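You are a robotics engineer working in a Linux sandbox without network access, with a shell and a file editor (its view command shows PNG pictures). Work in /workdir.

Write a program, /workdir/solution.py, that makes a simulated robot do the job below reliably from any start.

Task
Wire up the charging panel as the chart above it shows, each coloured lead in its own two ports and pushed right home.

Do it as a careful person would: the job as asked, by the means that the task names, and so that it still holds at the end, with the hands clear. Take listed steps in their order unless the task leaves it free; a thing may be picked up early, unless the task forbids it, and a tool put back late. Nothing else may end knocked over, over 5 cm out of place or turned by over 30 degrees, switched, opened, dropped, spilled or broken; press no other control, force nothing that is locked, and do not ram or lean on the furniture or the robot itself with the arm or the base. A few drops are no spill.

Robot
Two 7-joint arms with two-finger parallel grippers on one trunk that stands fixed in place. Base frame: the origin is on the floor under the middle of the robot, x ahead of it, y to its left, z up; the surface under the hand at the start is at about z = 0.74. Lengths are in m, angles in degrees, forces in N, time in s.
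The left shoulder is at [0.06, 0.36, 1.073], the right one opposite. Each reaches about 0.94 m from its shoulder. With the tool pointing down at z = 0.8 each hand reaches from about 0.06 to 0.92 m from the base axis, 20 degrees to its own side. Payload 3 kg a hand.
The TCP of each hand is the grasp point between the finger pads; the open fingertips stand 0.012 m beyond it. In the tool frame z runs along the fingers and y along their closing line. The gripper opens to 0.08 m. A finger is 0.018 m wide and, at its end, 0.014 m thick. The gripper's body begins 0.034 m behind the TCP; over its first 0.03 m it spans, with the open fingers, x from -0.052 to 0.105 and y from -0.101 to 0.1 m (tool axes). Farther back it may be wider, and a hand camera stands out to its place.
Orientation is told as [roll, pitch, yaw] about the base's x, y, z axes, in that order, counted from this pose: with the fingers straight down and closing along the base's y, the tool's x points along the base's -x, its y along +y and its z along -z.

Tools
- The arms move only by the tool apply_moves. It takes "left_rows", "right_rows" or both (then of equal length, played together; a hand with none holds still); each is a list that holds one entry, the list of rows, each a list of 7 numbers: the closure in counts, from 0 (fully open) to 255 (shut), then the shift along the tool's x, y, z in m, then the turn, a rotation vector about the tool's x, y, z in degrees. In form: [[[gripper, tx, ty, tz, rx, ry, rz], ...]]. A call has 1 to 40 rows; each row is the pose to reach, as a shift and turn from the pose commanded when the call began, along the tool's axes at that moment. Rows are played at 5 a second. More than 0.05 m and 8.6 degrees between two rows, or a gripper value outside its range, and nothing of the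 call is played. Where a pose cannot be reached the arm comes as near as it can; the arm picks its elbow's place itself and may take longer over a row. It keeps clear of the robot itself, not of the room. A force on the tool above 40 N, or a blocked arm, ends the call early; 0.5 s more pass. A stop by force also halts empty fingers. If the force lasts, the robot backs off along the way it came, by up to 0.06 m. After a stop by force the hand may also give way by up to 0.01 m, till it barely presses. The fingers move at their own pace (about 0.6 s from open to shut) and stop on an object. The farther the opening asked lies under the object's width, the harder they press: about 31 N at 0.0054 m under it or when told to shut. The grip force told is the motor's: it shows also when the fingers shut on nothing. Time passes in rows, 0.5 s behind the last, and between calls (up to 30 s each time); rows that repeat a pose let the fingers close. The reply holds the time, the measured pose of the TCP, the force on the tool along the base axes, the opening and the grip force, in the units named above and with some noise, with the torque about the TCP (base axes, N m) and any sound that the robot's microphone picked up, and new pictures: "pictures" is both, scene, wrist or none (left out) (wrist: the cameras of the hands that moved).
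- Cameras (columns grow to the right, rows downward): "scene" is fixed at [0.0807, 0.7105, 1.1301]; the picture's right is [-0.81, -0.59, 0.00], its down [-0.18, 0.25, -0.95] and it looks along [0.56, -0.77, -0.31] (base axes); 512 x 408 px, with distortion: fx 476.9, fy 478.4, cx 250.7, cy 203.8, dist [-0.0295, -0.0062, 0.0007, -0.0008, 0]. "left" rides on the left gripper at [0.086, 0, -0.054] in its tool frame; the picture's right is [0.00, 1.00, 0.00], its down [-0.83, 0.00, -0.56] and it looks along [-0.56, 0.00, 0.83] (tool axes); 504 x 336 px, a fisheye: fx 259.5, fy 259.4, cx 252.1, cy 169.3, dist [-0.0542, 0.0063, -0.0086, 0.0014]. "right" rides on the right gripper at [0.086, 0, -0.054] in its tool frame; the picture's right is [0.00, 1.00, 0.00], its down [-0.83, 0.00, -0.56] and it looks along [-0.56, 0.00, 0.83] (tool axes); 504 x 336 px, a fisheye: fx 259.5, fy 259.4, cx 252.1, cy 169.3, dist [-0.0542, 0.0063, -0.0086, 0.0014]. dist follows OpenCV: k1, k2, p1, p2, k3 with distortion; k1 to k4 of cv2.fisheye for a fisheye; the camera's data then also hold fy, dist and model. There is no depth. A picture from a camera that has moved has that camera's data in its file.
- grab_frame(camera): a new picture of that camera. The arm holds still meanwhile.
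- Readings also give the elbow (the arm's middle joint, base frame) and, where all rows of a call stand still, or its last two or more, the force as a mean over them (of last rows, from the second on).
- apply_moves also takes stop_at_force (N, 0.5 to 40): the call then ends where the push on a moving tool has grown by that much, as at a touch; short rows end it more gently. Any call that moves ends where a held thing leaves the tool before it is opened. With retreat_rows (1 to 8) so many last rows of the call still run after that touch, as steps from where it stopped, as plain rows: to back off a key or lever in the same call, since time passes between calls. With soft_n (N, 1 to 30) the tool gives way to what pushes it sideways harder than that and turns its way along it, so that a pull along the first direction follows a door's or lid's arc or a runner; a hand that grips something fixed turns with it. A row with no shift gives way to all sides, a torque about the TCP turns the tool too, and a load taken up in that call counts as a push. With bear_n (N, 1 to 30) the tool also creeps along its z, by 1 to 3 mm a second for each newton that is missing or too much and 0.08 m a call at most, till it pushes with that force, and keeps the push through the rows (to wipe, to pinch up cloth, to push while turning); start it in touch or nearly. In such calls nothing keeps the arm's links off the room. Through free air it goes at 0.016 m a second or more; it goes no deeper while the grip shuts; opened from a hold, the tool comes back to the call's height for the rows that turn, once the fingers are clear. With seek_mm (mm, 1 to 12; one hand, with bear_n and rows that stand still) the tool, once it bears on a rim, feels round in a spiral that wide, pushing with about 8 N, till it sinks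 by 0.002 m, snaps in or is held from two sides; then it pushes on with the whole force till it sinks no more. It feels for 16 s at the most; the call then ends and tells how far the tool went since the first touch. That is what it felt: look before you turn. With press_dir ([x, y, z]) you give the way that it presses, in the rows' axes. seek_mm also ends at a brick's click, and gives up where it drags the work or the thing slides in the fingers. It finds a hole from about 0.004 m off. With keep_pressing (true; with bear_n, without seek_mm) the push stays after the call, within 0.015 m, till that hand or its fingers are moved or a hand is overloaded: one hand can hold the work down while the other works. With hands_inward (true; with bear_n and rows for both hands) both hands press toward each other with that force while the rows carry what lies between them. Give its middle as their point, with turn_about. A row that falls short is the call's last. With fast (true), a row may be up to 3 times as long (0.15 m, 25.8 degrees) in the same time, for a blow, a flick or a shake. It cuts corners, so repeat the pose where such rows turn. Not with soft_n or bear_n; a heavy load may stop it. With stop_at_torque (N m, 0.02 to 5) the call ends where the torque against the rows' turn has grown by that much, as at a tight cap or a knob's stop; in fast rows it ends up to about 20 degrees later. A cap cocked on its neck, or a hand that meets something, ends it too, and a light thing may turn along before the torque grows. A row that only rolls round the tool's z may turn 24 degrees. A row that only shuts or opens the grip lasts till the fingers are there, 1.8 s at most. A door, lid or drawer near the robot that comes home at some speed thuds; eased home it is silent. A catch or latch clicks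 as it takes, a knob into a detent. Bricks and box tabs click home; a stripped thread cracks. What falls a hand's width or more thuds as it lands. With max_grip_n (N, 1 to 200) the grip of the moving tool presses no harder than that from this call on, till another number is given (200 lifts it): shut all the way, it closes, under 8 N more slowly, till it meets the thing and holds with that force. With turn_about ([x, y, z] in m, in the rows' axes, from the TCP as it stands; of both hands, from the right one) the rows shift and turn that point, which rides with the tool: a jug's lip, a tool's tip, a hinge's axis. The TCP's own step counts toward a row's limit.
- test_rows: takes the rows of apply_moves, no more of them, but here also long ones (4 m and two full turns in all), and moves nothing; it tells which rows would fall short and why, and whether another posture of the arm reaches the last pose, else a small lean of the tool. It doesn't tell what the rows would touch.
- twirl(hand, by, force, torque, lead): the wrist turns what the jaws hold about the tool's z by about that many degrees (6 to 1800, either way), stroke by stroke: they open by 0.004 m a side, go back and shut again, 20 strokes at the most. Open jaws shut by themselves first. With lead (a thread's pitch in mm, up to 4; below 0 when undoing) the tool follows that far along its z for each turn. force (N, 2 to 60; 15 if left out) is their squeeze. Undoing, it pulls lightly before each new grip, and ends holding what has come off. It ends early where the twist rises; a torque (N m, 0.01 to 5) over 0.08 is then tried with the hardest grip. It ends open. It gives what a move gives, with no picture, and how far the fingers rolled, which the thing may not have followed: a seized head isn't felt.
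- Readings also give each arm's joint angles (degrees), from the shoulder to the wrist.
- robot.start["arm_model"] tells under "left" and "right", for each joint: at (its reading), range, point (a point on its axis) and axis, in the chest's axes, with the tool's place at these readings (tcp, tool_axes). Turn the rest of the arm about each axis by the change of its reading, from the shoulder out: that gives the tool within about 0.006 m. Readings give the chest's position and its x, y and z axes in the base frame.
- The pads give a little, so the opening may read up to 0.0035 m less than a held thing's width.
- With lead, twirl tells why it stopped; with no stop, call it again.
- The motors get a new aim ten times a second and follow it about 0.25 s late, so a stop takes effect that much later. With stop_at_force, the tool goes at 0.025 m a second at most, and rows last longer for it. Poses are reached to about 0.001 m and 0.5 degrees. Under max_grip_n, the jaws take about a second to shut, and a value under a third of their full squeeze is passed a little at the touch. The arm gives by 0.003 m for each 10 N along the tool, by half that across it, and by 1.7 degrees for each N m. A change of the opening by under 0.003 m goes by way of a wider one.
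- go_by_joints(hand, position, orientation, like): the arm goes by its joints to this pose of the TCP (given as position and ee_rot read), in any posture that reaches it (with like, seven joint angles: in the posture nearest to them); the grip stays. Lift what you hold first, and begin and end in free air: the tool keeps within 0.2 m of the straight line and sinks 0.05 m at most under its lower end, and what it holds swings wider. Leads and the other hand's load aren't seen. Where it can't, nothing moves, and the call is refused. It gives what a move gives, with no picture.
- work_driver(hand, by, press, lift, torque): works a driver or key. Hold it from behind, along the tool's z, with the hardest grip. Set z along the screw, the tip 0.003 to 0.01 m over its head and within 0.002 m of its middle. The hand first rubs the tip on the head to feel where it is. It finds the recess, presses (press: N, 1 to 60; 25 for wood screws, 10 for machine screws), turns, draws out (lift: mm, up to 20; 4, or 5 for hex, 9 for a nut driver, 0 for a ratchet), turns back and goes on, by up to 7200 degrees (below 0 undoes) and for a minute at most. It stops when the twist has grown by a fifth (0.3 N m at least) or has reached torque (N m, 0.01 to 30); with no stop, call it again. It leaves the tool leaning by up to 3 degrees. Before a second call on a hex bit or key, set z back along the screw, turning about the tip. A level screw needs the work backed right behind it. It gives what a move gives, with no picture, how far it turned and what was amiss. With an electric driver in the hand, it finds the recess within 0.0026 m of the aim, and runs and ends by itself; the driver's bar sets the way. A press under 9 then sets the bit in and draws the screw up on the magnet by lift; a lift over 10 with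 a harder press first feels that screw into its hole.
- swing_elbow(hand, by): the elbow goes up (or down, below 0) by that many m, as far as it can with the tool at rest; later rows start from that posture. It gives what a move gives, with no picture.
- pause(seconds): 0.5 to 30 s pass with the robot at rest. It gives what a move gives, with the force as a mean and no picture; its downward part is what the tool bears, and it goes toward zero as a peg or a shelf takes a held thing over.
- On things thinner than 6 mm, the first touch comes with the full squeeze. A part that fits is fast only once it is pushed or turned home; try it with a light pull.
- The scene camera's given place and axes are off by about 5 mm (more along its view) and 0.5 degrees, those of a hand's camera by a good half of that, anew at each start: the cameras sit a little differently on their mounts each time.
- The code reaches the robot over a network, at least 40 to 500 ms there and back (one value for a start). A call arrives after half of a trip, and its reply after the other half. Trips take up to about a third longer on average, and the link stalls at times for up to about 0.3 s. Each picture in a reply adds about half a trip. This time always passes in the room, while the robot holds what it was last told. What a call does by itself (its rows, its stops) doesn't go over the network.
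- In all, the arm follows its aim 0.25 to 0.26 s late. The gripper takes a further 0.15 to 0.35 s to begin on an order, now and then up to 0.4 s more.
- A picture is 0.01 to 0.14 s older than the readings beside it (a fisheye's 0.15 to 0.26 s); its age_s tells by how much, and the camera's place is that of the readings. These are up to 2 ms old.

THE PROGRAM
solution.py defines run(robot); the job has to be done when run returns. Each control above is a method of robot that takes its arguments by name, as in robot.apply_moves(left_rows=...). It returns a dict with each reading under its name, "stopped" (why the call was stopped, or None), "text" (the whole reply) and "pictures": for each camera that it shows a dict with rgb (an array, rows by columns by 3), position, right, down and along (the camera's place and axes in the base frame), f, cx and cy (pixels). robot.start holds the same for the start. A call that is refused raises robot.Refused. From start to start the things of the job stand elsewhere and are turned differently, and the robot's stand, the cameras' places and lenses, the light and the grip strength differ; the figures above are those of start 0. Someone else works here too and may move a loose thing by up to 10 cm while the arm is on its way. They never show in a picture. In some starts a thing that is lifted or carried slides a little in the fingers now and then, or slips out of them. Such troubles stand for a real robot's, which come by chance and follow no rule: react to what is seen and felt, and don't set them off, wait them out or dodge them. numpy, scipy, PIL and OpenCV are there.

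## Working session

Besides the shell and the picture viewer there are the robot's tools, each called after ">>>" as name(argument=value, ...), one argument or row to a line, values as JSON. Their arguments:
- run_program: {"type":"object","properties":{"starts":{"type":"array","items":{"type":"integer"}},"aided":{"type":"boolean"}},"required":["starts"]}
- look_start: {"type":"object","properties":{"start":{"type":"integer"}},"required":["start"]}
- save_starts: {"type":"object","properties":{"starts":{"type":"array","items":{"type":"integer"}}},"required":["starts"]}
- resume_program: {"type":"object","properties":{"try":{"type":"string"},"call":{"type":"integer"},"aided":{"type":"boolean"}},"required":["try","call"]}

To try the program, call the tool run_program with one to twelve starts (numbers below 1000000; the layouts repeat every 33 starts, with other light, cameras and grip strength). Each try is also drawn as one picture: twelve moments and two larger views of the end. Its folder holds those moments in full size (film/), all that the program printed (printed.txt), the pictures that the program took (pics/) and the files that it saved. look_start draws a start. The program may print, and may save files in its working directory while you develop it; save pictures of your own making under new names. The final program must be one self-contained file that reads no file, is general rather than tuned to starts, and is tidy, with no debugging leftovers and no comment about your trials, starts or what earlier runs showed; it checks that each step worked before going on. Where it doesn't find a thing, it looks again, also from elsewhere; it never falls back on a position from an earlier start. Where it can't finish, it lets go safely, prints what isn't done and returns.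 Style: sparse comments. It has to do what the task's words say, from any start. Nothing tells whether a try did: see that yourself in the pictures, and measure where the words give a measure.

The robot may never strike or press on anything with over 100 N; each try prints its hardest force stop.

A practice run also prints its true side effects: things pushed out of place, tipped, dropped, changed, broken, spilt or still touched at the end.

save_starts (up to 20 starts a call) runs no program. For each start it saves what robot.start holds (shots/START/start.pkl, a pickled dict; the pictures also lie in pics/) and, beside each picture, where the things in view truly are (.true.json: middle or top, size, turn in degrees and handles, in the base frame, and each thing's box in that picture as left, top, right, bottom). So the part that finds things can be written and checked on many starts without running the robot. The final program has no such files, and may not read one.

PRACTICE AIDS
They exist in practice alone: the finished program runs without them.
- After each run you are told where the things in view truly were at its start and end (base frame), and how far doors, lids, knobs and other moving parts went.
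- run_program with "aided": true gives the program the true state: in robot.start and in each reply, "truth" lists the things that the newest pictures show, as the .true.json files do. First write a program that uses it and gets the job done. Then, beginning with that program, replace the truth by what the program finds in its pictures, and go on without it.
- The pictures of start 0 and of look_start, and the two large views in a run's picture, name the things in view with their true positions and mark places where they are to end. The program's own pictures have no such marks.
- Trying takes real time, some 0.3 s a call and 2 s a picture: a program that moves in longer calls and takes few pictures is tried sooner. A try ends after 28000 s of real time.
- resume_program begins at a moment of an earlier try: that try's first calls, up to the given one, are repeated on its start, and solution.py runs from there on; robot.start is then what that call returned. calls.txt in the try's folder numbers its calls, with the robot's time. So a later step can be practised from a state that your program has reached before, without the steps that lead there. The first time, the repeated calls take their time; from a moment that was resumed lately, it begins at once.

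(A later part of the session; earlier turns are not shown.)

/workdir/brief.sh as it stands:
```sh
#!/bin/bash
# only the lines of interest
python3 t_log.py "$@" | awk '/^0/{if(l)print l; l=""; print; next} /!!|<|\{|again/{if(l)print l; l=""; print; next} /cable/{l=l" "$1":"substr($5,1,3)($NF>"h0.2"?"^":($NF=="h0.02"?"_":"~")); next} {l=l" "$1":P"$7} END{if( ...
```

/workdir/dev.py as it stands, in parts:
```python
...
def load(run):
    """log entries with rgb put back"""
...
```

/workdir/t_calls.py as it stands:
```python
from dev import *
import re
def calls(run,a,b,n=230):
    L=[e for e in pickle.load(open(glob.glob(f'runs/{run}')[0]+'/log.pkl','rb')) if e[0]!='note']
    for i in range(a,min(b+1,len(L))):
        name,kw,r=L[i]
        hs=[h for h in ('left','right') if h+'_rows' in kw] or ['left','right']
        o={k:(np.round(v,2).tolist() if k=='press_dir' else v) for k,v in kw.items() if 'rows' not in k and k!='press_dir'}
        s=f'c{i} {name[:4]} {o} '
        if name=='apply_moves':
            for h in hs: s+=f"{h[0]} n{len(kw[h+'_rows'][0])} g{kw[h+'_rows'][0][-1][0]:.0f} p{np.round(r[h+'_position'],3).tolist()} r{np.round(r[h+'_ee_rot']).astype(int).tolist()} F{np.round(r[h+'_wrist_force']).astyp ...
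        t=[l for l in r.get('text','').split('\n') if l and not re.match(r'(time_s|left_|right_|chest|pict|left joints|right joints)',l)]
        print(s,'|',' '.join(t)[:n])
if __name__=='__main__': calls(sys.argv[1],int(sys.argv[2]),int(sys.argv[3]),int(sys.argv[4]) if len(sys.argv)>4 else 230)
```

>>> run_program(
  starts=[27,28,29,30,31,32,16,2,6,8,9,13],
  aided=true,
)

```text
start 27: the program ran to its end; ended at 546 s after 238 calls; force stops 0; side effects: none; picture: runs/015_start27/film.png
truly, at the start (base frame, m): red patch lead middle [0.636, -0.119, 0.743]; red banana plug middle [0.739, -0.077, 0.747], turned 91.0 degrees; red banana plug middle [0.74, -0.157, 0.747], turned 91.0 degrees; yellow patch lead middle [0.554, 0.185, 0.744]; yellow banana plug middle [0.684, 0.289, 0.747], turned 101.0 degrees; yellow banana plug middle [0.712, 0.135, 0.747], turned 99.0 degrees; blue patch lead middle [0.602, 0.081, 0.743]; blue banana plug middle [0.712, 0.081, 0.747], turned 69.0 degrees; blue banana plug middle [0.683, 0.006, 0.747], turned 69.0 degrees; black patch lead middle [0.567, -0.233, 0.743]; black banana plug middle [0.662, -0.097, 0.748], turned 117.0 degrees; black banana plug middle [0.732, -0.237, 0.747], turned 117.0 degrees; wire guard middle [0.66, 0.44, 0.783], turned 90.0 degrees; wet cell middle [0.6, -0.502, 0.792], turned -94.0 degrees; swivel hook middle [0.555, 0.445, 0.767], turned -90.0 degrees; wet cell middle [0.705, -0.502, 0.792], turned -88.0 degrees
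truly, at the end (base frame, m): red patch lead middle [0.692, 0.15, 0.777]; red banana plug middle [0.793, 0.204, 0.786], turned 90.0 degrees; red banana plug middle [0.793, 0.095, 0.786], turned 90.0 degrees; yellow patch lead middle [0.68, 0.083, 0.76]; yellow banana plug middle [0.793, 0.262, 0.786], turned 90.0 degrees; yellow banana plug middle [0.793, -0.093, 0.786], turned 90.0 degrees; blue patch lead middle [0.692, -0.205, 0.776]; blue banana plug middle [0.793, -0.151, 0.786], turned 89.0 degrees; blue banana plug middle [0.793, -0.258, 0.786], turned 90.0 degrees; black patch lead middle [0.679, -0.14, 0.759]; black banana plug middle [0.793, 0.037, 0.786], turned 90.0 degrees; black banana plug middle [0.793, -0.316, 0.786], turned 90.0 degrees; wet cell middle [0.6, -0.587, 0.792], turned -87.0 degrees; bulb middle [0.56, 0.55, 0.773], turned 90.0 degrees; wet cell middle [0.6, -0.502, 0.792], turned -94.0 degrees; wet cell middle [0.705, -0.587, 0.792], turned 86.0 degrees
All four leads are in their ports and pushed home.

start 28: the program ran to its end; ended at 537 s after 236 calls; force stops 0; side effects: none; picture: runs/015_start28/film.png
truly, at the start (base frame, m): red patch lead middle [0.477, 0.122, 0.743]; red banana plug middle [0.587, 0.128, 0.747], turned 72.0 degrees; red banana plug middle [0.562, 0.052, 0.747], turned 72.0 degrees; yellow patch lead middle [0.503, 0.282, 0.743]; yellow banana plug middle [0.646, 0.366, 0.747], turned 92.0 degrees; yellow banana plug middle [0.652, 0.21, 0.747], turned 92.0 degrees; blue patch lead middle [0.577, 0.041, 0.743]; blue banana plug middle [0.675, 0.093, 0.747], turned 97.0 degrees; blue banana plug middle [0.684, 0.013, 0.747], turned 97.0 degrees; black patch lead middle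 [0.464, -0.18, 0.743]; black banana plug middle [0.607, -0.096, 0.747], turned 92.0 degrees; black banana plug middle [0.613, -0.252, 0.747], turned 92.0 degrees; wet cell middle [0.55, -0.403, 0.792], turned -94.0 degrees; wire guard middle [0.61, 0.54, 0.783], turned 90.0 degrees; wet cell middle [0.655, -0.402, 0.792], turned -88.0 degrees; swivel hook middle [0.505, 0.545, 0.767], turned -90.0 degrees
truly, at the end (base frame, m): red patch lead middle [0.642, 0.25, 0.777]; red banana plug middle [0.743, 0.304, 0.786], turned 90.0 degrees; red banana plug middle [0.743, 0.194, 0.786], turned 90.0 degrees; yellow patch lead middle [0.63, 0.184, 0.76]; yellow banana plug middle [0.743, 0.361, 0.786], turned 90.0 degrees; yellow banana plug middle [0.743, 0.006, 0.786], turned 90.0 degrees; blue patch lead middle [0.641, -0.106, 0.776]; blue banana plug middle [0.743, -0.052, 0.786], turned 90.0 degrees; blue banana plug middle [0.743, -0.158, 0.786], turned 90.0 degrees; black patch lead middle [0.629, -0.041, 0.76]; black banana plug middle [0.743, 0.136, 0.786], turned 90.0 degrees; black banana plug middle [0.743, -0.216, 0.786], turned 90.0 degrees; bulb middle [0.51, 0.65, 0.773], turned 90.0 degrees; lamp globe middle [0.675, 0.625, 0.774], turned 90.0 degrees; blue cell carrier middle [0.645, -0.723, 0.812], turned -90.0 degrees; wire guard middle [0.61, 0.54, 0.783], turned 90.0 degrees
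All four leads are in their ports and pushed home.

start 29: the program ran to its end; ended at 760 s after 305 calls; force stops 0; side effects: none; picture: runs/015_start29/film.png
truly, at the start (base frame, m): red patch lead middle [0.552, -0.052, 0.745]; red banana plug middle [0.661, -0.06, 0.748], turned 64.0 degrees; red banana plug middle [0.63, -0.131, 0.747], turned 66.0 degrees; yellow patch lead middle [0.524, 0.095, 0.744]; yellow banana plug middle [0.671, 0.188, 0.747], turned 96.0 degrees; yellow banana plug middle [0.669, 0.031, 0.747], turned 95.0 degrees; blue patch lead middle [0.576, 0.022, 0.743]; blue banana plug middle [0.673, 0.076, 0.747], turned 98.0 degrees; blue banana plug middle [0.683, -0.004, 0.747], turned 97.0 degrees; black patch lead middle [0.528, -0.325, 0.743]; black banana plug middle [0.661, -0.225, 0.747], turned 99.0 degrees; black banana plug middle [0.684, -0.379, 0.747], turned 99.0 degrees; wet cell middle [0.55, -0.503, 0.792], turned -94.0 degrees; wet cell middle [0.655, -0.502, 0.792], turned -88.0 degrees; wire guard middle [0.61, 0.44, 0.783], turned 90.0 degrees; swivel hook middle [0.505, 0.445, 0.767], turned -90.0 degrees
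truly, at the end (base frame, m): red patch lead middle [0.642, 0.15, 0.776]; red banana plug middle [0.743, 0.204, 0.786], turned 90.0 degrees; red banana plug middle [0.743, 0.094, 0.786], turned 90.0 degrees; yellow patch lead middle [0.63, 0.085, 0.759]; yellow banana plug middle [0.743, 0.261, 0.786], turned 90.0 degrees; yellow banana plug middle [0.743, -0.093, 0.786], turned 89.0 degrees; blue patch lead middle [0.642, -0.204, 0.772]; blue banana plug middle [0.743, -0.151, 0.786], turned 90.0 degrees; blue banana plug middle [0.743, -0.258, 0.786], turned 90.0 degrees; black patch lead middle [0.629, -0.14, 0.76]; black banana plug middle [0.743, 0.036, 0.786], turned 90.0 degrees; black banana plug middle [0.743, -0.316, 0.786], turned 90.0 degrees; wet cell middle [0.55, -0.587, 0.792], turned -87.0 degrees; bulb middle [0.51, 0.55, 0.773], turned 90.0 degrees; wet cell middle [0.655, -0.587, 0.792], turned 86.0 degrees; lamp handle middle [0.68, 0.76, 0.794], turned -78.0 degrees
All four leads are in their ports and pushed home.

start 30: the program ran to its end; ended at 646 s after 253 calls; force stops 0; side effects: none; picture: runs/015_start30/film.png
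truly, at the start (base frame, m): red patch lead middle [0.502, 0.044, 0.743]; red banana plug middle [0.576, 0.124, 0.747], turned 116.0 degrees; red banana plug middle [0.614, 0.053, 0.747], turned 113.0 degrees; yellow patch lead middle [0.549, 0.352, 0.743]; yellow banana plug middle [0.697, 0.427, 0.747], turned 89.0 degrees; yellow banana plug middle [0.693, 0.271, 0.747], turned 89.0 degrees; blue patch lead middle [0.575, 0.113, 0.743]; blue banana plug middle [0.656, 0.165, 0.747], turned 115.0 degrees; blue banana plug middle [0.69, 0.092, 0.747], turned 115.0 degrees; black patch lead middle [0.528, -0.017, 0.744]; black banana plug middle [0.695, -0.027, 0.747], turned 58.0 degrees; black banana plug middle [0.611, -0.159, 0.747], turned 57.0 degrees; wet cell middle [0.55, -0.402, 0.792], turned -94.0 degrees; wet cell middle [0.655, -0.402, 0.792], turned -88.0 degrees; swivel hook middle [0.505, 0.545, 0.767], turned -90.0 degrees; wire guard middle [0.61, 0.54, 0.783], turned 90.0 degrees
truly, at the end (base frame, m): red patch lead middle [0.645, 0.249, 0.765]; red banana plug middle [0.743, 0.304, 0.786], turned 90.0 degrees; red banana plug middle [0.743, 0.195, 0.786], turned 90.0 degrees; yellow patch lead middle [0.63, 0.185, 0.76]; yellow banana plug middle [0.743, 0.362, 0.786], turned 90.0 degrees; yellow banana plug middle [0.743, 0.007, 0.786], turned 90.0 degrees; blue patch lead middle [0.648, -0.083, 0.77]; blue banana plug middle [0.743, -0.051, 0.786], turned 90.0 degrees; blue banana plug middle [0.743, -0.158, 0.786], turned 90.0 degrees; black patch lead middle [0.629, -0.04, 0.76]; black banana plug middle [0.743, 0.137, 0.786], turned 91.0 degrees; black banana plug middle [0.743, -0.216, 0.786], turned 90.0 degrees; bulb middle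 [0.51, 0.65, 0.773], turned 90.0 degrees; lamp globe middle [0.675, 0.625, 0.774], turned 90.0 degrees; blue cell carrier middle [0.645, -0.722, 0.812], turned -90.0 degrees; wire guard middle [0.61, 0.54, 0.783], turned 90.0 degrees
All four leads are in their ports and pushed home.

start 31: the program ran to its end; ended at 653 s after 270 calls; force stops 1, the hardest at 40 N; side effects: none; picture: runs/015_start31/film.png
truly, at the start (base frame, m): red patch lead middle [0.519, -0.164, 0.743]; red banana plug middle [0.62, -0.119, 0.747], turned 93.0 degrees; red banana plug middle [0.624, -0.199, 0.747], turned 93.0 degrees; yellow patch lead middle [0.538, 0.157, 0.743]; yellow banana plug middle [0.671, 0.255, 0.747], turned 98.0 degrees; yellow banana plug middle [0.694, 0.101, 0.747], turned 98.0 degrees; blue patch lead middle [0.562, -0.009, 0.743]; blue banana plug middle [0.67, 0.015, 0.747], turned 81.0 degrees; blue banana plug middle [0.658, -0.064, 0.747], turned 81.0 degrees; black patch lead middle [0.526, -0.366, 0.743]; black banana plug middle [0.649, -0.255, 0.747], turned 104.0 degrees; black banana plug middle [0.687, -0.406, 0.747], turned 104.0 degrees; wire guard middle [0.61, 0.39, 0.783], turned 90.0 degrees; swivel hook middle [0.505, 0.395, 0.767], turned -90.0 degrees; bulb middle [0.51, 0.5, 0.773], turned 90.0 degrees; lamp globe middle [0.675, 0.475, 0.774], turned 90.0 degrees
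truly, at the end (base frame, m): red patch lead middle [0.642, 0.1, 0.776]; red banana plug middle [0.743, 0.153, 0.786], turned 90.0 degrees; red banana plug middle [0.743, 0.045, 0.786], turned 90.0 degrees; yellow patch lead middle [0.63, 0.034, 0.76]; yellow banana plug middle [0.743, 0.211, 0.786], turned 90.0 degrees; yellow banana plug middle [0.743, -0.144, 0.786], turned 90.0 degrees; blue patch lead middle [0.642, -0.256, 0.775]; blue banana plug middle [0.743, -0.201, 0.786], turned 90.0 degrees; blue banana plug middle [0.743, -0.308, 0.786], turned 90.0 degrees; black patch lead middle [0.629, -0.19, 0.759]; black banana plug middle [0.743, -0.014, 0.786], turned 90.0 degrees; black banana plug middle [0.743, -0.366, 0.786], turned 90.0 degrees; wet cell middle [0.55, -0.637, 0.792], turned -87.0 degrees; wet cell middle [0.655, -0.637, 0.792], turned 86.0 degrees; wet cell middle [0.55, -0.553, 0.792], turned -94.0 degrees; lamp handle middle [0.68, 0.71, 0.794], turned -78.0 degrees
All four leads are in their ports and pushed home.

start 32: the program ran to its end; ended at 656 s after 253 calls; force stops 0; side effects: none; picture: runs/015_start32/film.png
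truly, at the start (base frame, m): red patch lead middle [0.561, -0.078, 0.743]; red banana plug middle [0.686, -0.067, 0.747], turned 83.0 degrees; red banana plug middle [0.633, -0.148, 0.747], turned 72.0 degrees; yellow patch lead middle [0.569, 0.165, 0.743]; yellow banana plug middle [0.683, 0.285, 0.747], turned 108.0 degrees; yellow banana plug middle [0.732, 0.137, 0.747], turned 108.0 degrees; blue patch lead middle [0.59, 0.004, 0.743]; blue banana plug middle [0.68, 0.068, 0.747], turned 105.0 degrees; blue banana plug middle [0.701, -0.01, 0.747], turned 105.0 degrees; black patch lead middle [0.56, -0.209, 0.743]; black banana plug middle [0.725, -0.229, 0.747], turned 55.0 degrees; black banana plug middle [0.634, -0.357, 0.747], turned 54.0 degrees; wire guard middle [0.66, 0.44, 0.783], turned 90.0 degrees; wet cell middle [0.6, -0.503, 0.792], turned -94.0 degrees; swivel hook middle [0.555, 0.445, 0.767], turned -90.0 degrees; wet cell middle [0.705, -0.502, 0.792], turned -88.0 degrees
truly, at the end (base frame, m): red patch lead middle [0.692, 0.149, 0.776]; red banana plug middle [0.793, 0.203, 0.786], turned 90.0 degrees; red banana plug middle [0.793, 0.095, 0.786], turned 90.0 degrees; yellow patch lead middle [0.679, 0.084, 0.76]; yellow banana plug middle [0.793, 0.261, 0.786], turned 90.0 degrees; yellow banana plug middle [0.793, -0.093, 0.786], turned 90.0 degrees; blue patch lead middle [0.692, -0.206, 0.775]; blue banana plug middle [0.793, -0.151, 0.786], turned 90.0 degrees; blue banana plug middle [0.793, -0.259, 0.786], turned 90.0 degrees; black patch lead middle [0.679, -0.141, 0.759]; black banana plug middle [0.793, 0.036, 0.786], turned 90.0 degrees; black banana plug middle [0.793, -0.317, 0.786], turned 90.0 degrees; wet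 cell middle [0.6, -0.587, 0.792], turned -87.0 degrees; bulb middle [0.56, 0.55, 0.773], turned 90.0 degrees; wet cell middle [0.6, -0.503, 0.792], turned -94.0 degrees; wet cell middle [0.705, -0.587, 0.792], turned 86.0 degrees
All four leads are in their ports and pushed home.

start 16: the program ran to its end; ended at 580 s after 253 calls; force stops 0; side effects: none; picture: runs/015_start16/film.png
truly, at the start (base frame, m): red patch lead middle [0.616, -0.204, 0.743]; red banana plug middle [0.712, -0.148, 0.747], turned 99.0 degrees; red banana plug middle [0.724, -0.227, 0.747], turned 99.0 degrees; yellow patch lead middle [0.554, 0.128, 0.743]; yellow banana plug middle [0.707, 0.192, 0.747], turned 84.0 degrees; yellow banana plug middle [0.692, 0.037, 0.747], turned 84.0 degrees; blue patch lead middle [0.589, -0.041, 0.743]; blue banana plug middle [0.695, -0.008, 0.747], turned 86.0 degrees; blue banana plug middle [0.689, -0.088, 0.747], turned 86.0 degrees; black patch lead middle [0.59, -0.335, 0.743]; black banana plug middle [0.74, -0.265, 0.747], turned 87.0 degrees; black banana plug middle [0.731, -0.421, 0.747], turned 87.0 degrees; wet cell middle [0.6, -0.603, 0.792], turned -94.0 degrees; wet cell middle [0.705, -0.602, 0.792], turned -88.0 degrees; wire guard middle [0.66, 0.34, 0.783], turned 90.0 degrees; swivel hook middle [0.555, 0.345, 0.767], turned -90.0 degrees
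truly, at the end (base frame, m): red patch lead middle [0.692, 0.05, 0.777]; red banana plug middle [0.793, 0.104, 0.786], turned 90.0 degrees; red banana plug middle [0.793, -0.005, 0.786], turned 90.0 degrees; yellow patch lead middle [0.68, -0.015, 0.759]; yellow banana plug middle [0.793, 0.162, 0.786], turned 90.0 degrees; yellow banana plug middle [0.793, -0.193, 0.786], turned 89.0 degrees; blue patch lead middle [0.692, -0.305, 0.772]; blue banana plug middle [0.793, -0.251, 0.786], turned 90.0 degrees; blue banana plug middle [0.793, -0.358, 0.786], turned 90.0 degrees; black patch lead middle [0.679, -0.24, 0.76]; black banana plug middle [0.793, -0.063, 0.786], turned 90.0 degrees; black banana plug middle [0.793, -0.416, 0.786], turned 90.0 degrees; wet cell middle [0.6, -0.687, 0.792], turned -87.0 degrees; wet cell middle [0.6, -0.603, 0.792], turned -94.0 degrees; dry cell middle [0.59, 0.74, 0.765], turned -65.0 degrees; wet cell middle [0.705, -0.687, 0.792], turned 86.0 degrees
All four leads are in their ports and pushed home.

start 2: the program ran to its end; ended at 567 s after 237 calls; force stops 0; side effects: none; picture: runs/015_start2/film.png
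truly, at the start (base frame, m): red patch lead middle [0.549, -0.064, 0.743]; red banana plug middle [0.645, -0.01, 0.747], turned 98.0 degrees; red banana plug middle [0.656, -0.089, 0.747], turned 98.0 degrees; yellow patch lead middle [0.485, 0.181, 0.743]; yellow banana plug middle [0.64, 0.242, 0.747], turned 83.0 degrees; yellow banana plug middle [0.621, 0.087, 0.748], turned 83.0 degrees; blue patch lead middle [0.589, 0.097, 0.743]; blue banana plug middle [0.696, 0.126, 0.747], turned 84.0 degrees; blue banana plug middle [0.687, 0.046, 0.747], turned 84.0 degrees; black patch lead middle [0.498, -0.207, 0.743]; black banana plug middle [0.577, -0.061, 0.748], turned 124.0 degrees; black banana plug middle [0.663, -0.191, 0.747], turned 123.0 degrees; wire guard middle [0.61, 0.49, 0.783], turned 90.0 degrees; swivel hook middle [0.505, 0.495, 0.767], turned -90.0 degrees; wet cell middle [0.655, -0.452, 0.792], turned -88.0 degrees; wet cell middle [0.55, -0.452, 0.792], turned -94.0 degrees
truly, at the end (base frame, m): red patch lead middle [0.642, 0.2, 0.776]; red banana plug middle [0.743, 0.254, 0.786], turned 90.0 degrees; red banana plug middle [0.743, 0.145, 0.786], turned 90.0 degrees; yellow patch lead middle [0.63, 0.134, 0.76]; yellow banana plug middle [0.743, 0.312, 0.786], turned 90.0 degrees; yellow banana plug middle [0.743, -0.043, 0.786], turned 90.0 degrees; blue patch lead middle [0.641, -0.155, 0.777]; blue banana plug middle [0.743, -0.101, 0.786], turned 90.0 degrees; blue banana plug middle [0.743, -0.208, 0.786], turned 90.0 degrees; black patch lead middle [0.63, -0.09, 0.759]; black banana plug middle [0.743, 0.087, 0.786], turned 90.0 degrees; black banana plug middle [0.743, -0.266, 0.786], turned 90.0 degrees; bulb middle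 [0.51, 0.6, 0.773], turned 90.0 degrees; wet cell middle [0.55, -0.537, 0.792], turned -87.0 degrees; lamp globe middle [0.675, 0.575, 0.774], turned 90.0 degrees; blue cell carrier middle [0.645, -0.772, 0.812], turned -90.0 degrees
All four leads are in their ports and pushed home.

start 6: the program ran to its end; ended at 653 s after 238 calls; force stops 0; side effects: none; picture: runs/015_start6/film.png
truly, at the start (base frame, m): red patch lead middle [0.475, -0.08, 0.744]; red banana plug middle [0.584, -0.066, 0.748], turned 77.0 degrees; red banana plug middle [0.565, -0.144, 0.747], turned 76.0 degrees; yellow patch lead middle [0.533, 0.18, 0.743]; yellow banana plug middle [0.697, 0.206, 0.747], turned 71.0 degrees; yellow banana plug middle [0.646, 0.059, 0.747], turned 71.0 degrees; blue patch lead middle [0.563, -0.036, 0.743]; blue banana plug middle [0.672, -0.018, 0.747], turned 78.0 degrees; blue banana plug middle [0.655, -0.096, 0.747], turned 78.0 degrees; black patch lead middle [0.449, -0.225, 0.743]; black banana plug middle [0.614, -0.208, 0.747], turned 68.0 degrees; black banana plug middle [0.555, -0.352, 0.747], turned 68.0 degrees; swivel hook middle [0.505, 0.345, 0.767], turned -90.0 degrees; wet cell middle [0.55, -0.603, 0.792], turned -94.0 degrees; wet cell middle [0.655, -0.602, 0.792], turned -88.0 degrees; wire guard middle [0.61, 0.34, 0.783], turned 90.0 degrees
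truly, at the end (base frame, m): red patch lead middle [0.642, 0.05, 0.776]; red banana plug middle [0.743, 0.103, 0.786], turned 90.0 degrees; red banana plug middle [0.743, -0.005, 0.786], turned 90.0 degrees; yellow patch lead middle [0.629, -0.016, 0.76]; yellow banana plug middle [0.743, 0.161, 0.786], turned 90.0 degrees; yellow banana plug middle [0.743, -0.193, 0.786], turned 90.0 degrees; blue patch lead middle [0.641, -0.306, 0.776]; blue banana plug middle [0.743, -0.252, 0.786], turned 91.0 degrees; blue banana plug middle [0.743, -0.358, 0.786], turned 90.0 degrees; black patch lead middle [0.629, -0.241, 0.759]; black banana plug middle [0.743, -0.063, 0.786], turned 90.0 degrees; black banana plug middle [0.743, -0.416, 0.786], turned 90.0 degrees; wet cell middle [0.55, -0.687, 0.792], turned -87.0 degrees; wet cell middle [0.55, -0.603, 0.792], turned -94.0 degrees; dry cell middle [0.54, 0.74, 0.765], turned -65.0 degrees; wet cell middle [0.655, -0.687, 0.792], turned 86.0 degrees
All four leads are in their ports and pushed home.

start 8: the program ran to its end; ended at 698 s after 270 calls; force stops 0; side effects: none; picture: runs/015_start8/film.png
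truly, at the start (base frame, m): red patch lead middle [0.572, -0.028, 0.744]; red banana plug middle [0.681, -0.006, 0.747], turned 80.0 degrees; red banana plug middle [0.667, -0.085, 0.747], turned 80.0 degrees; yellow patch lead middle [0.568, 0.281, 0.743]; yellow banana plug middle [0.727, 0.328, 0.747], turned 78.0 degrees; yellow banana plug middle [0.695, 0.176, 0.747], turned 78.0 degrees; blue patch lead middle [0.586, 0.092, 0.743]; blue banana plug middle [0.691, 0.127, 0.747], turned 87.0 degrees; blue banana plug middle [0.687, 0.047, 0.747], turned 87.0 degrees; black patch lead middle [0.592, -0.119, 0.743]; black banana plug middle [0.751, -0.072, 0.747], turned 78.0 degrees; black banana plug middle [0.719, -0.225, 0.747], turned 78.0 degrees; wet cell middle [0.6, -0.453, 0.792], turned -94.0 degrees; wet cell middle [0.705, -0.452, 0.792], turned -88.0 degrees; wet cell middle [0.6, -0.537, 0.792], turned -87.0 degrees; swivel hook middle [0.555, 0.495, 0.767], turned -90.0 degrees
truly, at the end (base frame, m): red patch lead middle [0.692, 0.2, 0.776]; red banana plug middle [0.793, 0.253, 0.786], turned 90.0 degrees; red banana plug middle [0.793, 0.144, 0.786], turned 90.0 degrees; yellow patch lead middle [0.68, 0.135, 0.759]; yellow banana plug middle [0.793, 0.311, 0.786], turned 90.0 degrees; yellow banana plug middle [0.793, -0.043, 0.786], turned 89.0 degrees; blue patch lead middle [0.692, -0.157, 0.774]; blue banana plug middle [0.793, -0.101, 0.786], turned 90.0 degrees; blue banana plug middle [0.793, -0.209, 0.786], turned 90.0 degrees; black patch lead middle [0.679, -0.091, 0.76]; black banana plug middle [0.793, 0.086, 0.786], turned 90.0 degrees; black banana plug middle [0.793, -0.267, 0.786], turned 90.0 degrees; bulb middle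 [0.56, 0.6, 0.773], turned 90.0 degrees; wet cell middle [0.6, -0.537, 0.792], turned -87.0 degrees; blue cell carrier middle [0.695, -0.773, 0.812], turned -90.0 degrees; wet cell middle [0.705, -0.537, 0.792], turned 86.0 degrees
All four leads are in their ports and pushed home.

start 9: the program ran to its end; ended at 588 s after 237 calls; force stops 0; side effects: none; picture: runs/015_start9/film.png
truly, at the start (base frame, m): red patch lead middle [0.579, -0.173, 0.743]; red banana plug middle [0.689, -0.159, 0.747], turned 76.0 degrees; red banana plug middle [0.669, -0.237, 0.747], turned 76.0 degrees; yellow patch lead middle [0.576, 0.04, 0.744]; yellow banana plug middle [0.692, 0.157, 0.747], turned 108.0 degrees; yellow banana plug middle [0.74, 0.008, 0.747], turned 106.0 degrees; blue patch lead middle [0.622, -0.06, 0.744]; blue banana plug middle [0.729, -0.035, 0.748], turned 81.0 degrees; blue banana plug middle [0.719, -0.115, 0.747], turned 83.0 degrees; black patch lead middle [0.488, -0.278, 0.743]; black banana plug middle [0.653, -0.289, 0.747], turned 58.0 degrees; black banana plug middle [0.57, -0.421, 0.747], turned 58.0 degrees; swivel hook middle [0.555, 0.345, 0.767], turned -90.0 degrees; wire guard middle [0.66, 0.34, 0.783], turned 90.0 degrees; wet cell middle [0.6, -0.603, 0.792], turned -94.0 degrees; bulb middle [0.56, 0.45, 0.773], turned 90.0 degrees
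truly, at the end (base frame, m): red patch lead middle [0.691, 0.049, 0.777]; red banana plug middle [0.793, 0.103, 0.786], turned 90.0 degrees; red banana plug middle [0.793, -0.005, 0.786], turned 90.0 degrees; yellow patch lead middle [0.682, -0.021, 0.763]; yellow banana plug middle [0.793, 0.161, 0.786], turned -90.0 degrees; yellow banana plug middle [0.793, -0.193, 0.786], turned 90.0 degrees; blue patch lead middle [0.692, -0.306, 0.775]; blue banana plug middle [0.793, -0.252, 0.786], turned 90.0 degrees; blue banana plug middle [0.793, -0.359, 0.786], turned 90.0 degrees; black patch lead middle [0.679, -0.24, 0.761]; black banana plug middle [0.793, -0.063, 0.786], turned 90.0 degrees; black banana plug middle [0.793, -0.417, 0.786], turned 90.0 degrees; wet cell middle [0.6, -0.687, 0.792], turned -87.0 degrees; wet cell middle [0.6, -0.603, 0.792], turned -94.0 degrees; dry cell middle [0.59, 0.74, 0.765], turned -65.0 degrees; wet cell middle [0.705, -0.687, 0.792], turned 86.0 degrees
All four leads are in their ports and pushed home.

start 13: the program ran to its end; ended at 599 s after 254 calls; force stops 0; side effects: none; picture: runs/015_start13/film.png
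truly, at the start (base frame, m): red patch lead middle [0.578, -0.01, 0.743]; red banana plug middle [0.689, -0.008, 0.747], turned 70.0 degrees; red banana plug middle [0.661, -0.083, 0.747], turned 69.0 degrees; yellow patch lead middle [0.514, 0.235, 0.743]; yellow banana plug middle [0.66, 0.315, 0.747], turned 91.0 degrees; yellow banana plug middle [0.661, 0.159, 0.747], turned 91.0 degrees; blue patch lead middle [0.568, 0.037, 0.745]; blue banana plug middle [0.645, 0.114, 0.747], turned 116.0 degrees; blue banana plug middle [0.68, 0.043, 0.748], turned 111.0 degrees; black patch lead middle [0.534, -0.138, 0.743]; black banana plug middle [0.698, -0.16, 0.747], turned 54.0 degrees; black banana plug middle [0.607, -0.286, 0.747], turned 54.0 degrees; wet cell middle [0.655, -0.452, 0.792], turned -88.0 degrees; wet cell middle [0.55, -0.453, 0.792], turned -94.0 degrees; wire guard middle [0.61, 0.49, 0.783], turned 90.0 degrees; swivel hook middle [0.505, 0.495, 0.767], turned -90.0 degrees
truly, at the end (base frame, m): red patch lead middle [0.642, 0.199, 0.776]; red banana plug middle [0.743, 0.253, 0.786], turned 90.0 degrees; red banana plug middle [0.743, 0.144, 0.786], turned 90.0 degrees; yellow patch lead middle [0.63, 0.134, 0.759]; yellow banana plug middle [0.743, 0.311, 0.786], turned 90.0 degrees; yellow banana plug middle [0.743, -0.044, 0.786], turned 90.0 degrees; blue patch lead middle [0.642, -0.154, 0.773]; blue banana plug middle [0.743, -0.102, 0.786], turned 90.0 degrees; blue banana plug middle [0.743, -0.209, 0.786], turned 90.0 degrees; black patch lead middle [0.629, -0.09, 0.76]; black banana plug middle [0.743, 0.086, 0.786], turned 90.0 degrees; black banana plug middle [0.743, -0.266, 0.786], turned 90.0 degrees; bulb middle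 [0.51, 0.6, 0.773], turned 90.0 degrees; wet cell middle [0.55, -0.537, 0.792], turned -87.0 degrees; blue cell carrier middle [0.645, -0.773, 0.812], turned -90.0 degrees; wet cell middle [0.655, -0.537, 0.792], turned 86.0 degrees
All four leads are in their ports and pushed home.
```

```bash
cd /workdir && ./brief.sh '015_*'
```

```text
015_start13 599s All four leads are in their ports and pushed home. 
 #1:bla~ #2:blu^ #3:P6 #4:P5 #5:yel~ #6:red^ #7:P1 #8:P2 #9:P0 #10:yel~ #11:P4 #12:P7 #13:P3
015_start16 580s All four leads are in their ports and pushed home. 
 #1:bla~ #2:blu^ #3:P6 #4:blu~ #5:P5 #6:yel~ #7:red^ #8:P1 #9:P2 #10:P0 #11:P4 #12:P7 #13:P3
015_start2 567s All four leads are in their ports and pushed home. 
 #1:bla~ #2:P0 #3:red^ #4:P1 #5:P2 #6:yel~ #7:P7 #8:blu^ #9:P6 #10:P5 #11:P3 #12:P4
015_start27 546s All four leads are in their ports and pushed home. 
 #1:bla~ #2:yel^ #3:P0 #4:red^ #5:P1 #6:P2 #7:P7 #8:blu^ #9:P6 #10:P5 #11:P3 #12:P4
015_start28 537s All four leads are in their ports and pushed home. 
 #1:yel~ #2:red^ #3:P1 #4:P2 #5:bla~ #6:blu^ #7:P6 #8:P5 #9:P0 #10:P4 #11:P7 #12:P3
015_start29 760s All four leads are in their ports and pushed home. 
 #1:P0 #2:red^ #3:P1 #4:P2 #5:yel~ #6:bla~ #7:bla~ #8:bla~ #9:blu^ #10:P6 #11:P5 #12:yel~ #13:P4 #14:bla~ #15:P7 #16:P3
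015_start30 646s All four leads are in their ports and pushed home. 
 #1:yel~ #2:red^ #3:P1 #4:P2 #5:blu^ #6:P6 #7:P5 #8:P7 #9:bla~ #10:yel_ #11:P0 #12:P4 #13:P3
015_start31 653s All four leads are in their ports and pushed home. 
 #1:yel~
 #2 c36 t94 cable red r [ 0.28 -0.09]->[0.25 0.19] h0.28 <row 2 (right hand): the force on the tool > !! the red cable is not between the fingers Ur
 #3:red^ #4:P1 #5:red~ #6:P2 #7:bla~ #8:blu^ #9:P6 #10:P5 #11:P7 #12:P3 #13:P0 #14:P4
015_start32 656s All four leads are in their ports and pushed home. 
 #1:yel~ #2:red^ #3:P1 #4:P2 #5:bla~ #6:blu^ #7:P6 #8:P5 #9:P7 #10:P3 #11:P0 #12:yel~ #13:P4
015_start6 653s All four leads are in their ports and pushed home.  Ur
 #1:yel~ #2:red^ #3:P1 #4:P2 #5:P7 #6:blu^ #7:P6 #8:P5 #9:P3 #10:yel_ #11:P0 #12:P4
015_start8 698s All four leads are in their ports and pushed home. 
 #1:yel~ #2:red^ #3:P1 #4:P2 #5:P7 #6:blu^ #7:P6 #8:blu~ #9:P5 #10:bla~ #11:P0 #12:yel~ #13:P4 #14:P3
015_start9 588s All four leads are in their ports and pushed home. 
 #1:bla~ #2:blu^ #3:red^ #4:P1 #5:P2 #6:P6 #7:P5 #8:P0 #9:yel~ #10:P4 #11:P7 #12:P3
```

View /workdir/runs/015_start9/film.png

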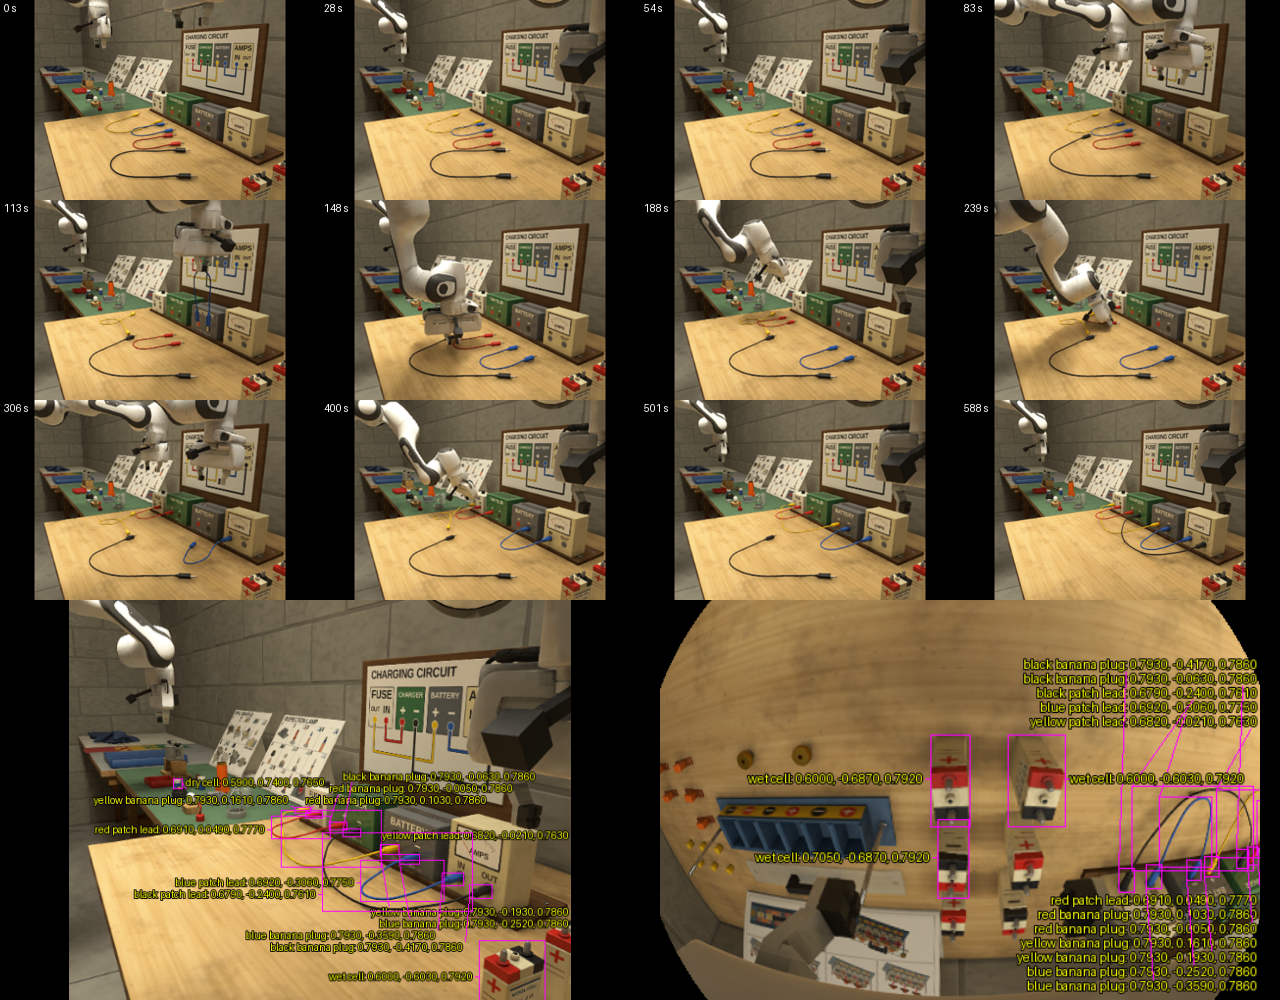

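```bash
cd /workdir && cat > /tmp/moved.py <<'E'
import pickle,glob,numpy as np,sys
for d in sorted(glob.glob('runs/01[0345]_*')):
    L=pickle.load(open(d+'/log.pkl','rb'))
    first={}; out=[]
    k=0
    for e in L:
        if e[0]=='note': continue
        name,kw,r=e
        if name=='apply_moves' and any(v[0][-1][0]==255 for kk,v in kw.items() if kk.endswith('_rows')): break
        for t in r.get('truth') or []:
            n=t.get('name') or t.get('what')
            if 'lead' in str(n):
                p=np.array(t.get('middle'))
                first.setdefault(n,p)
                if np.linalg.norm(p-first[n])>0.006: out.append((k,n,np.round(p-first[n],3).tolist())); first[n]=p
        k+=1
    if out: print(d,out)
print('checked', len(first))
E
python3 /tmp/moved.py; python3 t_calls.py 015_start31 36 50 | cut -c1-230
```

```text
c36 test {}  | every row is in reach
c37 appl {} r n12 g198 p[0.464, -0.168, 0.868] r[0, 0, -87] F[0, 1, 0] w17.6  | 
c38 appl {'pictures': 'wrist'} r n4 g198 p[0.468, -0.168, 0.82] r[0, 0, -88] F[0, 0, 0] w17.6  | 
c39 appl {} r n4 g198 p[0.466, -0.168, 0.775] r[0, 0, -87] F[0, 0, 0] w17.6  | 
c40 appl {'stop_at_force': 8} r n4 g198 p[0.466, -0.166, 0.76] r[0, 0, -88] F[0, -1, 0] w17.6  | 
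c41 appl {'stop_at_force': 3} r n11 g198 p[0.466, -0.166, 0.752] r[0, 0, -88] F[1, 0, 0] w17.6  | stopped in row 11 (right hand): the force on the tool changed by as much as was asked; the commanded pose now lies on the row's line
c42 appl {} r n4 g255 p[0.465, -0.166, 0.753] r[0, 0, -88] F[0, 0, 0] w15.6  | stops so far: 1, the hardest at 40 N stopped in row 2 (right hand): the force on the tool passed its limit at 40 N (the readings are from after the sto
c43 appl {} r n3 g169 p[0.466, -0.166, 0.752] r[0, 0, -88] F[0, 0, 0] w26.5  | stops so far: 1, the hardest at 40 N
c44 appl {} r n3 g169 p[0.457, -0.166, 0.782] r[0, 0, -88] F[0, 1, 0] w26.5  | stops so far: 1, the hardest at 40 N
c45 appl {} r n5 g169 p[0.458, -0.164, 0.939] r[0, 0, -88] F[0, 1, 0] w26.5  | stops so far: 1, the hardest at 40 N
c46 appl {} l n13 g0 p[0.54, 0.68, 1.001] r[0, 0, 0] F[0, 1, 1] w79.9 r n13 g169 p[0.54, -0.681, 1.003] r[0, 0, 0] F[1, 1, 0] w26.5  | stops so far: 1, the hardest at 40 N
c47 go_b {'hand': 'right', 'position': [0.54, -0.68, 1.0], 'orientation': [0, 0, 0], 'like': [-33.0, 10.0, 0.0, 117.0, 0.0, 53.0, -33.0]}  | stops so far: 1, the hardest at 40 N
c48 appl {'pictures': 'wrist'} l n19 g0 p[0.682, 0.112, 0.989] r[0, 8, 0] F[0, 0, -1] w79.9 r n19 g0 p[0.68, -0.269, 0.993] r[0, 8, 0] F[0, 0, 0] w80.0  | stops so far: 1, the hardest at 40 N
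c49 appl {'pictures': 'wrist'} l n7 g0 p[0.558, 0.112, 0.989] r[0, 36, 0] F[0, 0, 0] w79.9 r n7 g0 p[0.56, -0.269, 0.989] r[0, 36, 0] F[0, 1, 0] w80.0  | stops so far: 1, the hardest at 40 N
c50 appl {} l n13 g0 p[0.542, 0.678, 1.003] r[0, 0, 0] F[-1, 0, -1] w79.9 r n13 g0 p[0.54, -0.679, 1.002] r[0, 0, 0] F[0, 0, 0] w80.0  | stops so far: 1, the hardest at 40 NTraceback (most recent call last):
  File "/tmp/moved.py", line 15, in <module>
    if np.linalg.norm(p-first[n])>0.006: out.append((k,n,np.round(p-first[n],3).tolist())); first[n]=p
                      ~^~~~~~~~~
TypeError: unsupported operand type(s) for -: 'NoneType' and 'NoneType'
```

```bash
cd /workdir && awk 'length>120{print FILENAME":"FNR": "length}' src/*.py; python3 -m pyflakes solution.py 2>&1 | head -3; for n in $(grep -oE '^[A-Z_]+ =' src/a_head.py | cut -d' ' -f1); do c=$(cat src/*.py | grep -cw $n); [ $c -lt 2 ] && echo unused $n; done; grep -n 'Pose(' src/*.py | wc -l; cat edit.py; cat t_plan.py | head -50
```

```text
src/e_scene.py:53: 123
src/e_scene.py:110: 124
src/f_job.py:19: 122
src/f_job.py:74: 121
src/f_job.py:131: 126
src/f_job.py:146: 121
src/f_job.py:219: 121
src/f_job.py:293: 121
src/f_job.py:294: 131
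src/f_job.py:366: 121
src/f_job.py:396: 122
src/f_job.py:458: 121
python3.13: No module named pyflakes
10
def sub(f,a,b):
    s=open(f).read(); assert s.count(a)==1,(f,a,s.count(a)); open(f,'w').write(s.replace(a,b))
def between(f,a,b,new):
    s=open(f).read(); i=s.index(a); j=s.index(b,i); open(f,'w').write(s[:i]+new+s[j:])
A,B,C,D,E,F=('/workdir/src/'+n+'.py' for n in ('a_head','b_view','c_bench','d_arms','e_scene','f_job'))
from dev import *
NOTES=[]
class Acted(Exception): pass
def note(*a):
    if a[0]=='act': raise Acted(a)
exec(source())
def job_at(run,k):
    L=load(run); cal=[e[1] for e in L if e[0]=='note' and e[1][0]=='cal'][-1]
    class R: start=L[0][2]; Refused=KeyError
    j=Job(R); j.panel=Panel(*cal[1]); j.mounts=cal[2]; j.chart={'red':(1,2),'blue':(5,6),'yellow':(0,4),'black':(3,7)}
    j.lengths={'red':0.29,'blue':0.29,'yellow':0.48,'black':0.48}
    i=[i for i,e in enumerate(L) if e[0]=='note' and e[1][0]=='survey'][k]; j.tried=L[i][1][1]
    V=[View(p,c,j.mounts[c]) for x in L[i+1:i+3] for c,p in x[2]['pictures'].items()]
    j.layers=[Layer(v,j.panel) for v in V]; j.scene=Scene(j.layers,j.chart,j.tried); j.home=set(j.scene.plugged)
    j.arms.reaches=lambda hand,way: all(0.31<np.hypot(*((p.position-0.29*p.axes[:,2])[:2]-[0.06,0.36*SIDE[hand]]))<0.76 for p in way)
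    return j
def plan(j):
    try: j.step()
    except Acted as a: return a.args[0]
    except Trouble as t: return t
```

```bash
cd /workdir && python3 - <<'E'
import pickle
L=pickle.load(open('runs/015_start9/log.pkl','rb'))
t=L[0][2]['truth']; print(type(t), len(t)); print(t[0] if isinstance(t,list) else list(t.items())[0])
E
```

```text
<class 'list'> 16
{'name': 'red patch lead', 'centre': [0.579, -0.173, 0.743], 'corners': [[0.531, -0.192, 0.742], [0.637, -0.229, 0.747], [0.657, -0.151, 0.747], [0.546, -0.134, 0.742]], 'top_z': 0.747}
```

```bash
cd /workdir && cat > /tmp/moved.py <<'E'
import pickle,glob,numpy as np,sys
for d in sorted(glob.glob('runs/01[0345]_*')):
    L=pickle.load(open(d+'/log.pkl','rb'))
    last={}; out=[]; k=0; gripped=False
    for e in L:
        if e[0]=='note': continue
        name,kw,r=e
        if name=='apply_moves' and any(v[0][-1][0]==255 for kk,v in kw.items() if kk.endswith('_rows')): last={}
        if r['pictures']:
          for t in r.get('truth') or []:
            n=t['name']
            if 'lead' in n:
                p=np.array(t['centre'])
                if n in last and np.linalg.norm(p-last[n])>0.008: out.append((k,n,np.round(p-last[n],3).tolist()))
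                last[n]=p
        k+=1
    if out: print(d,out)
print('checked')
E
python3 /tmp/moved.py
```

```text
checked
```

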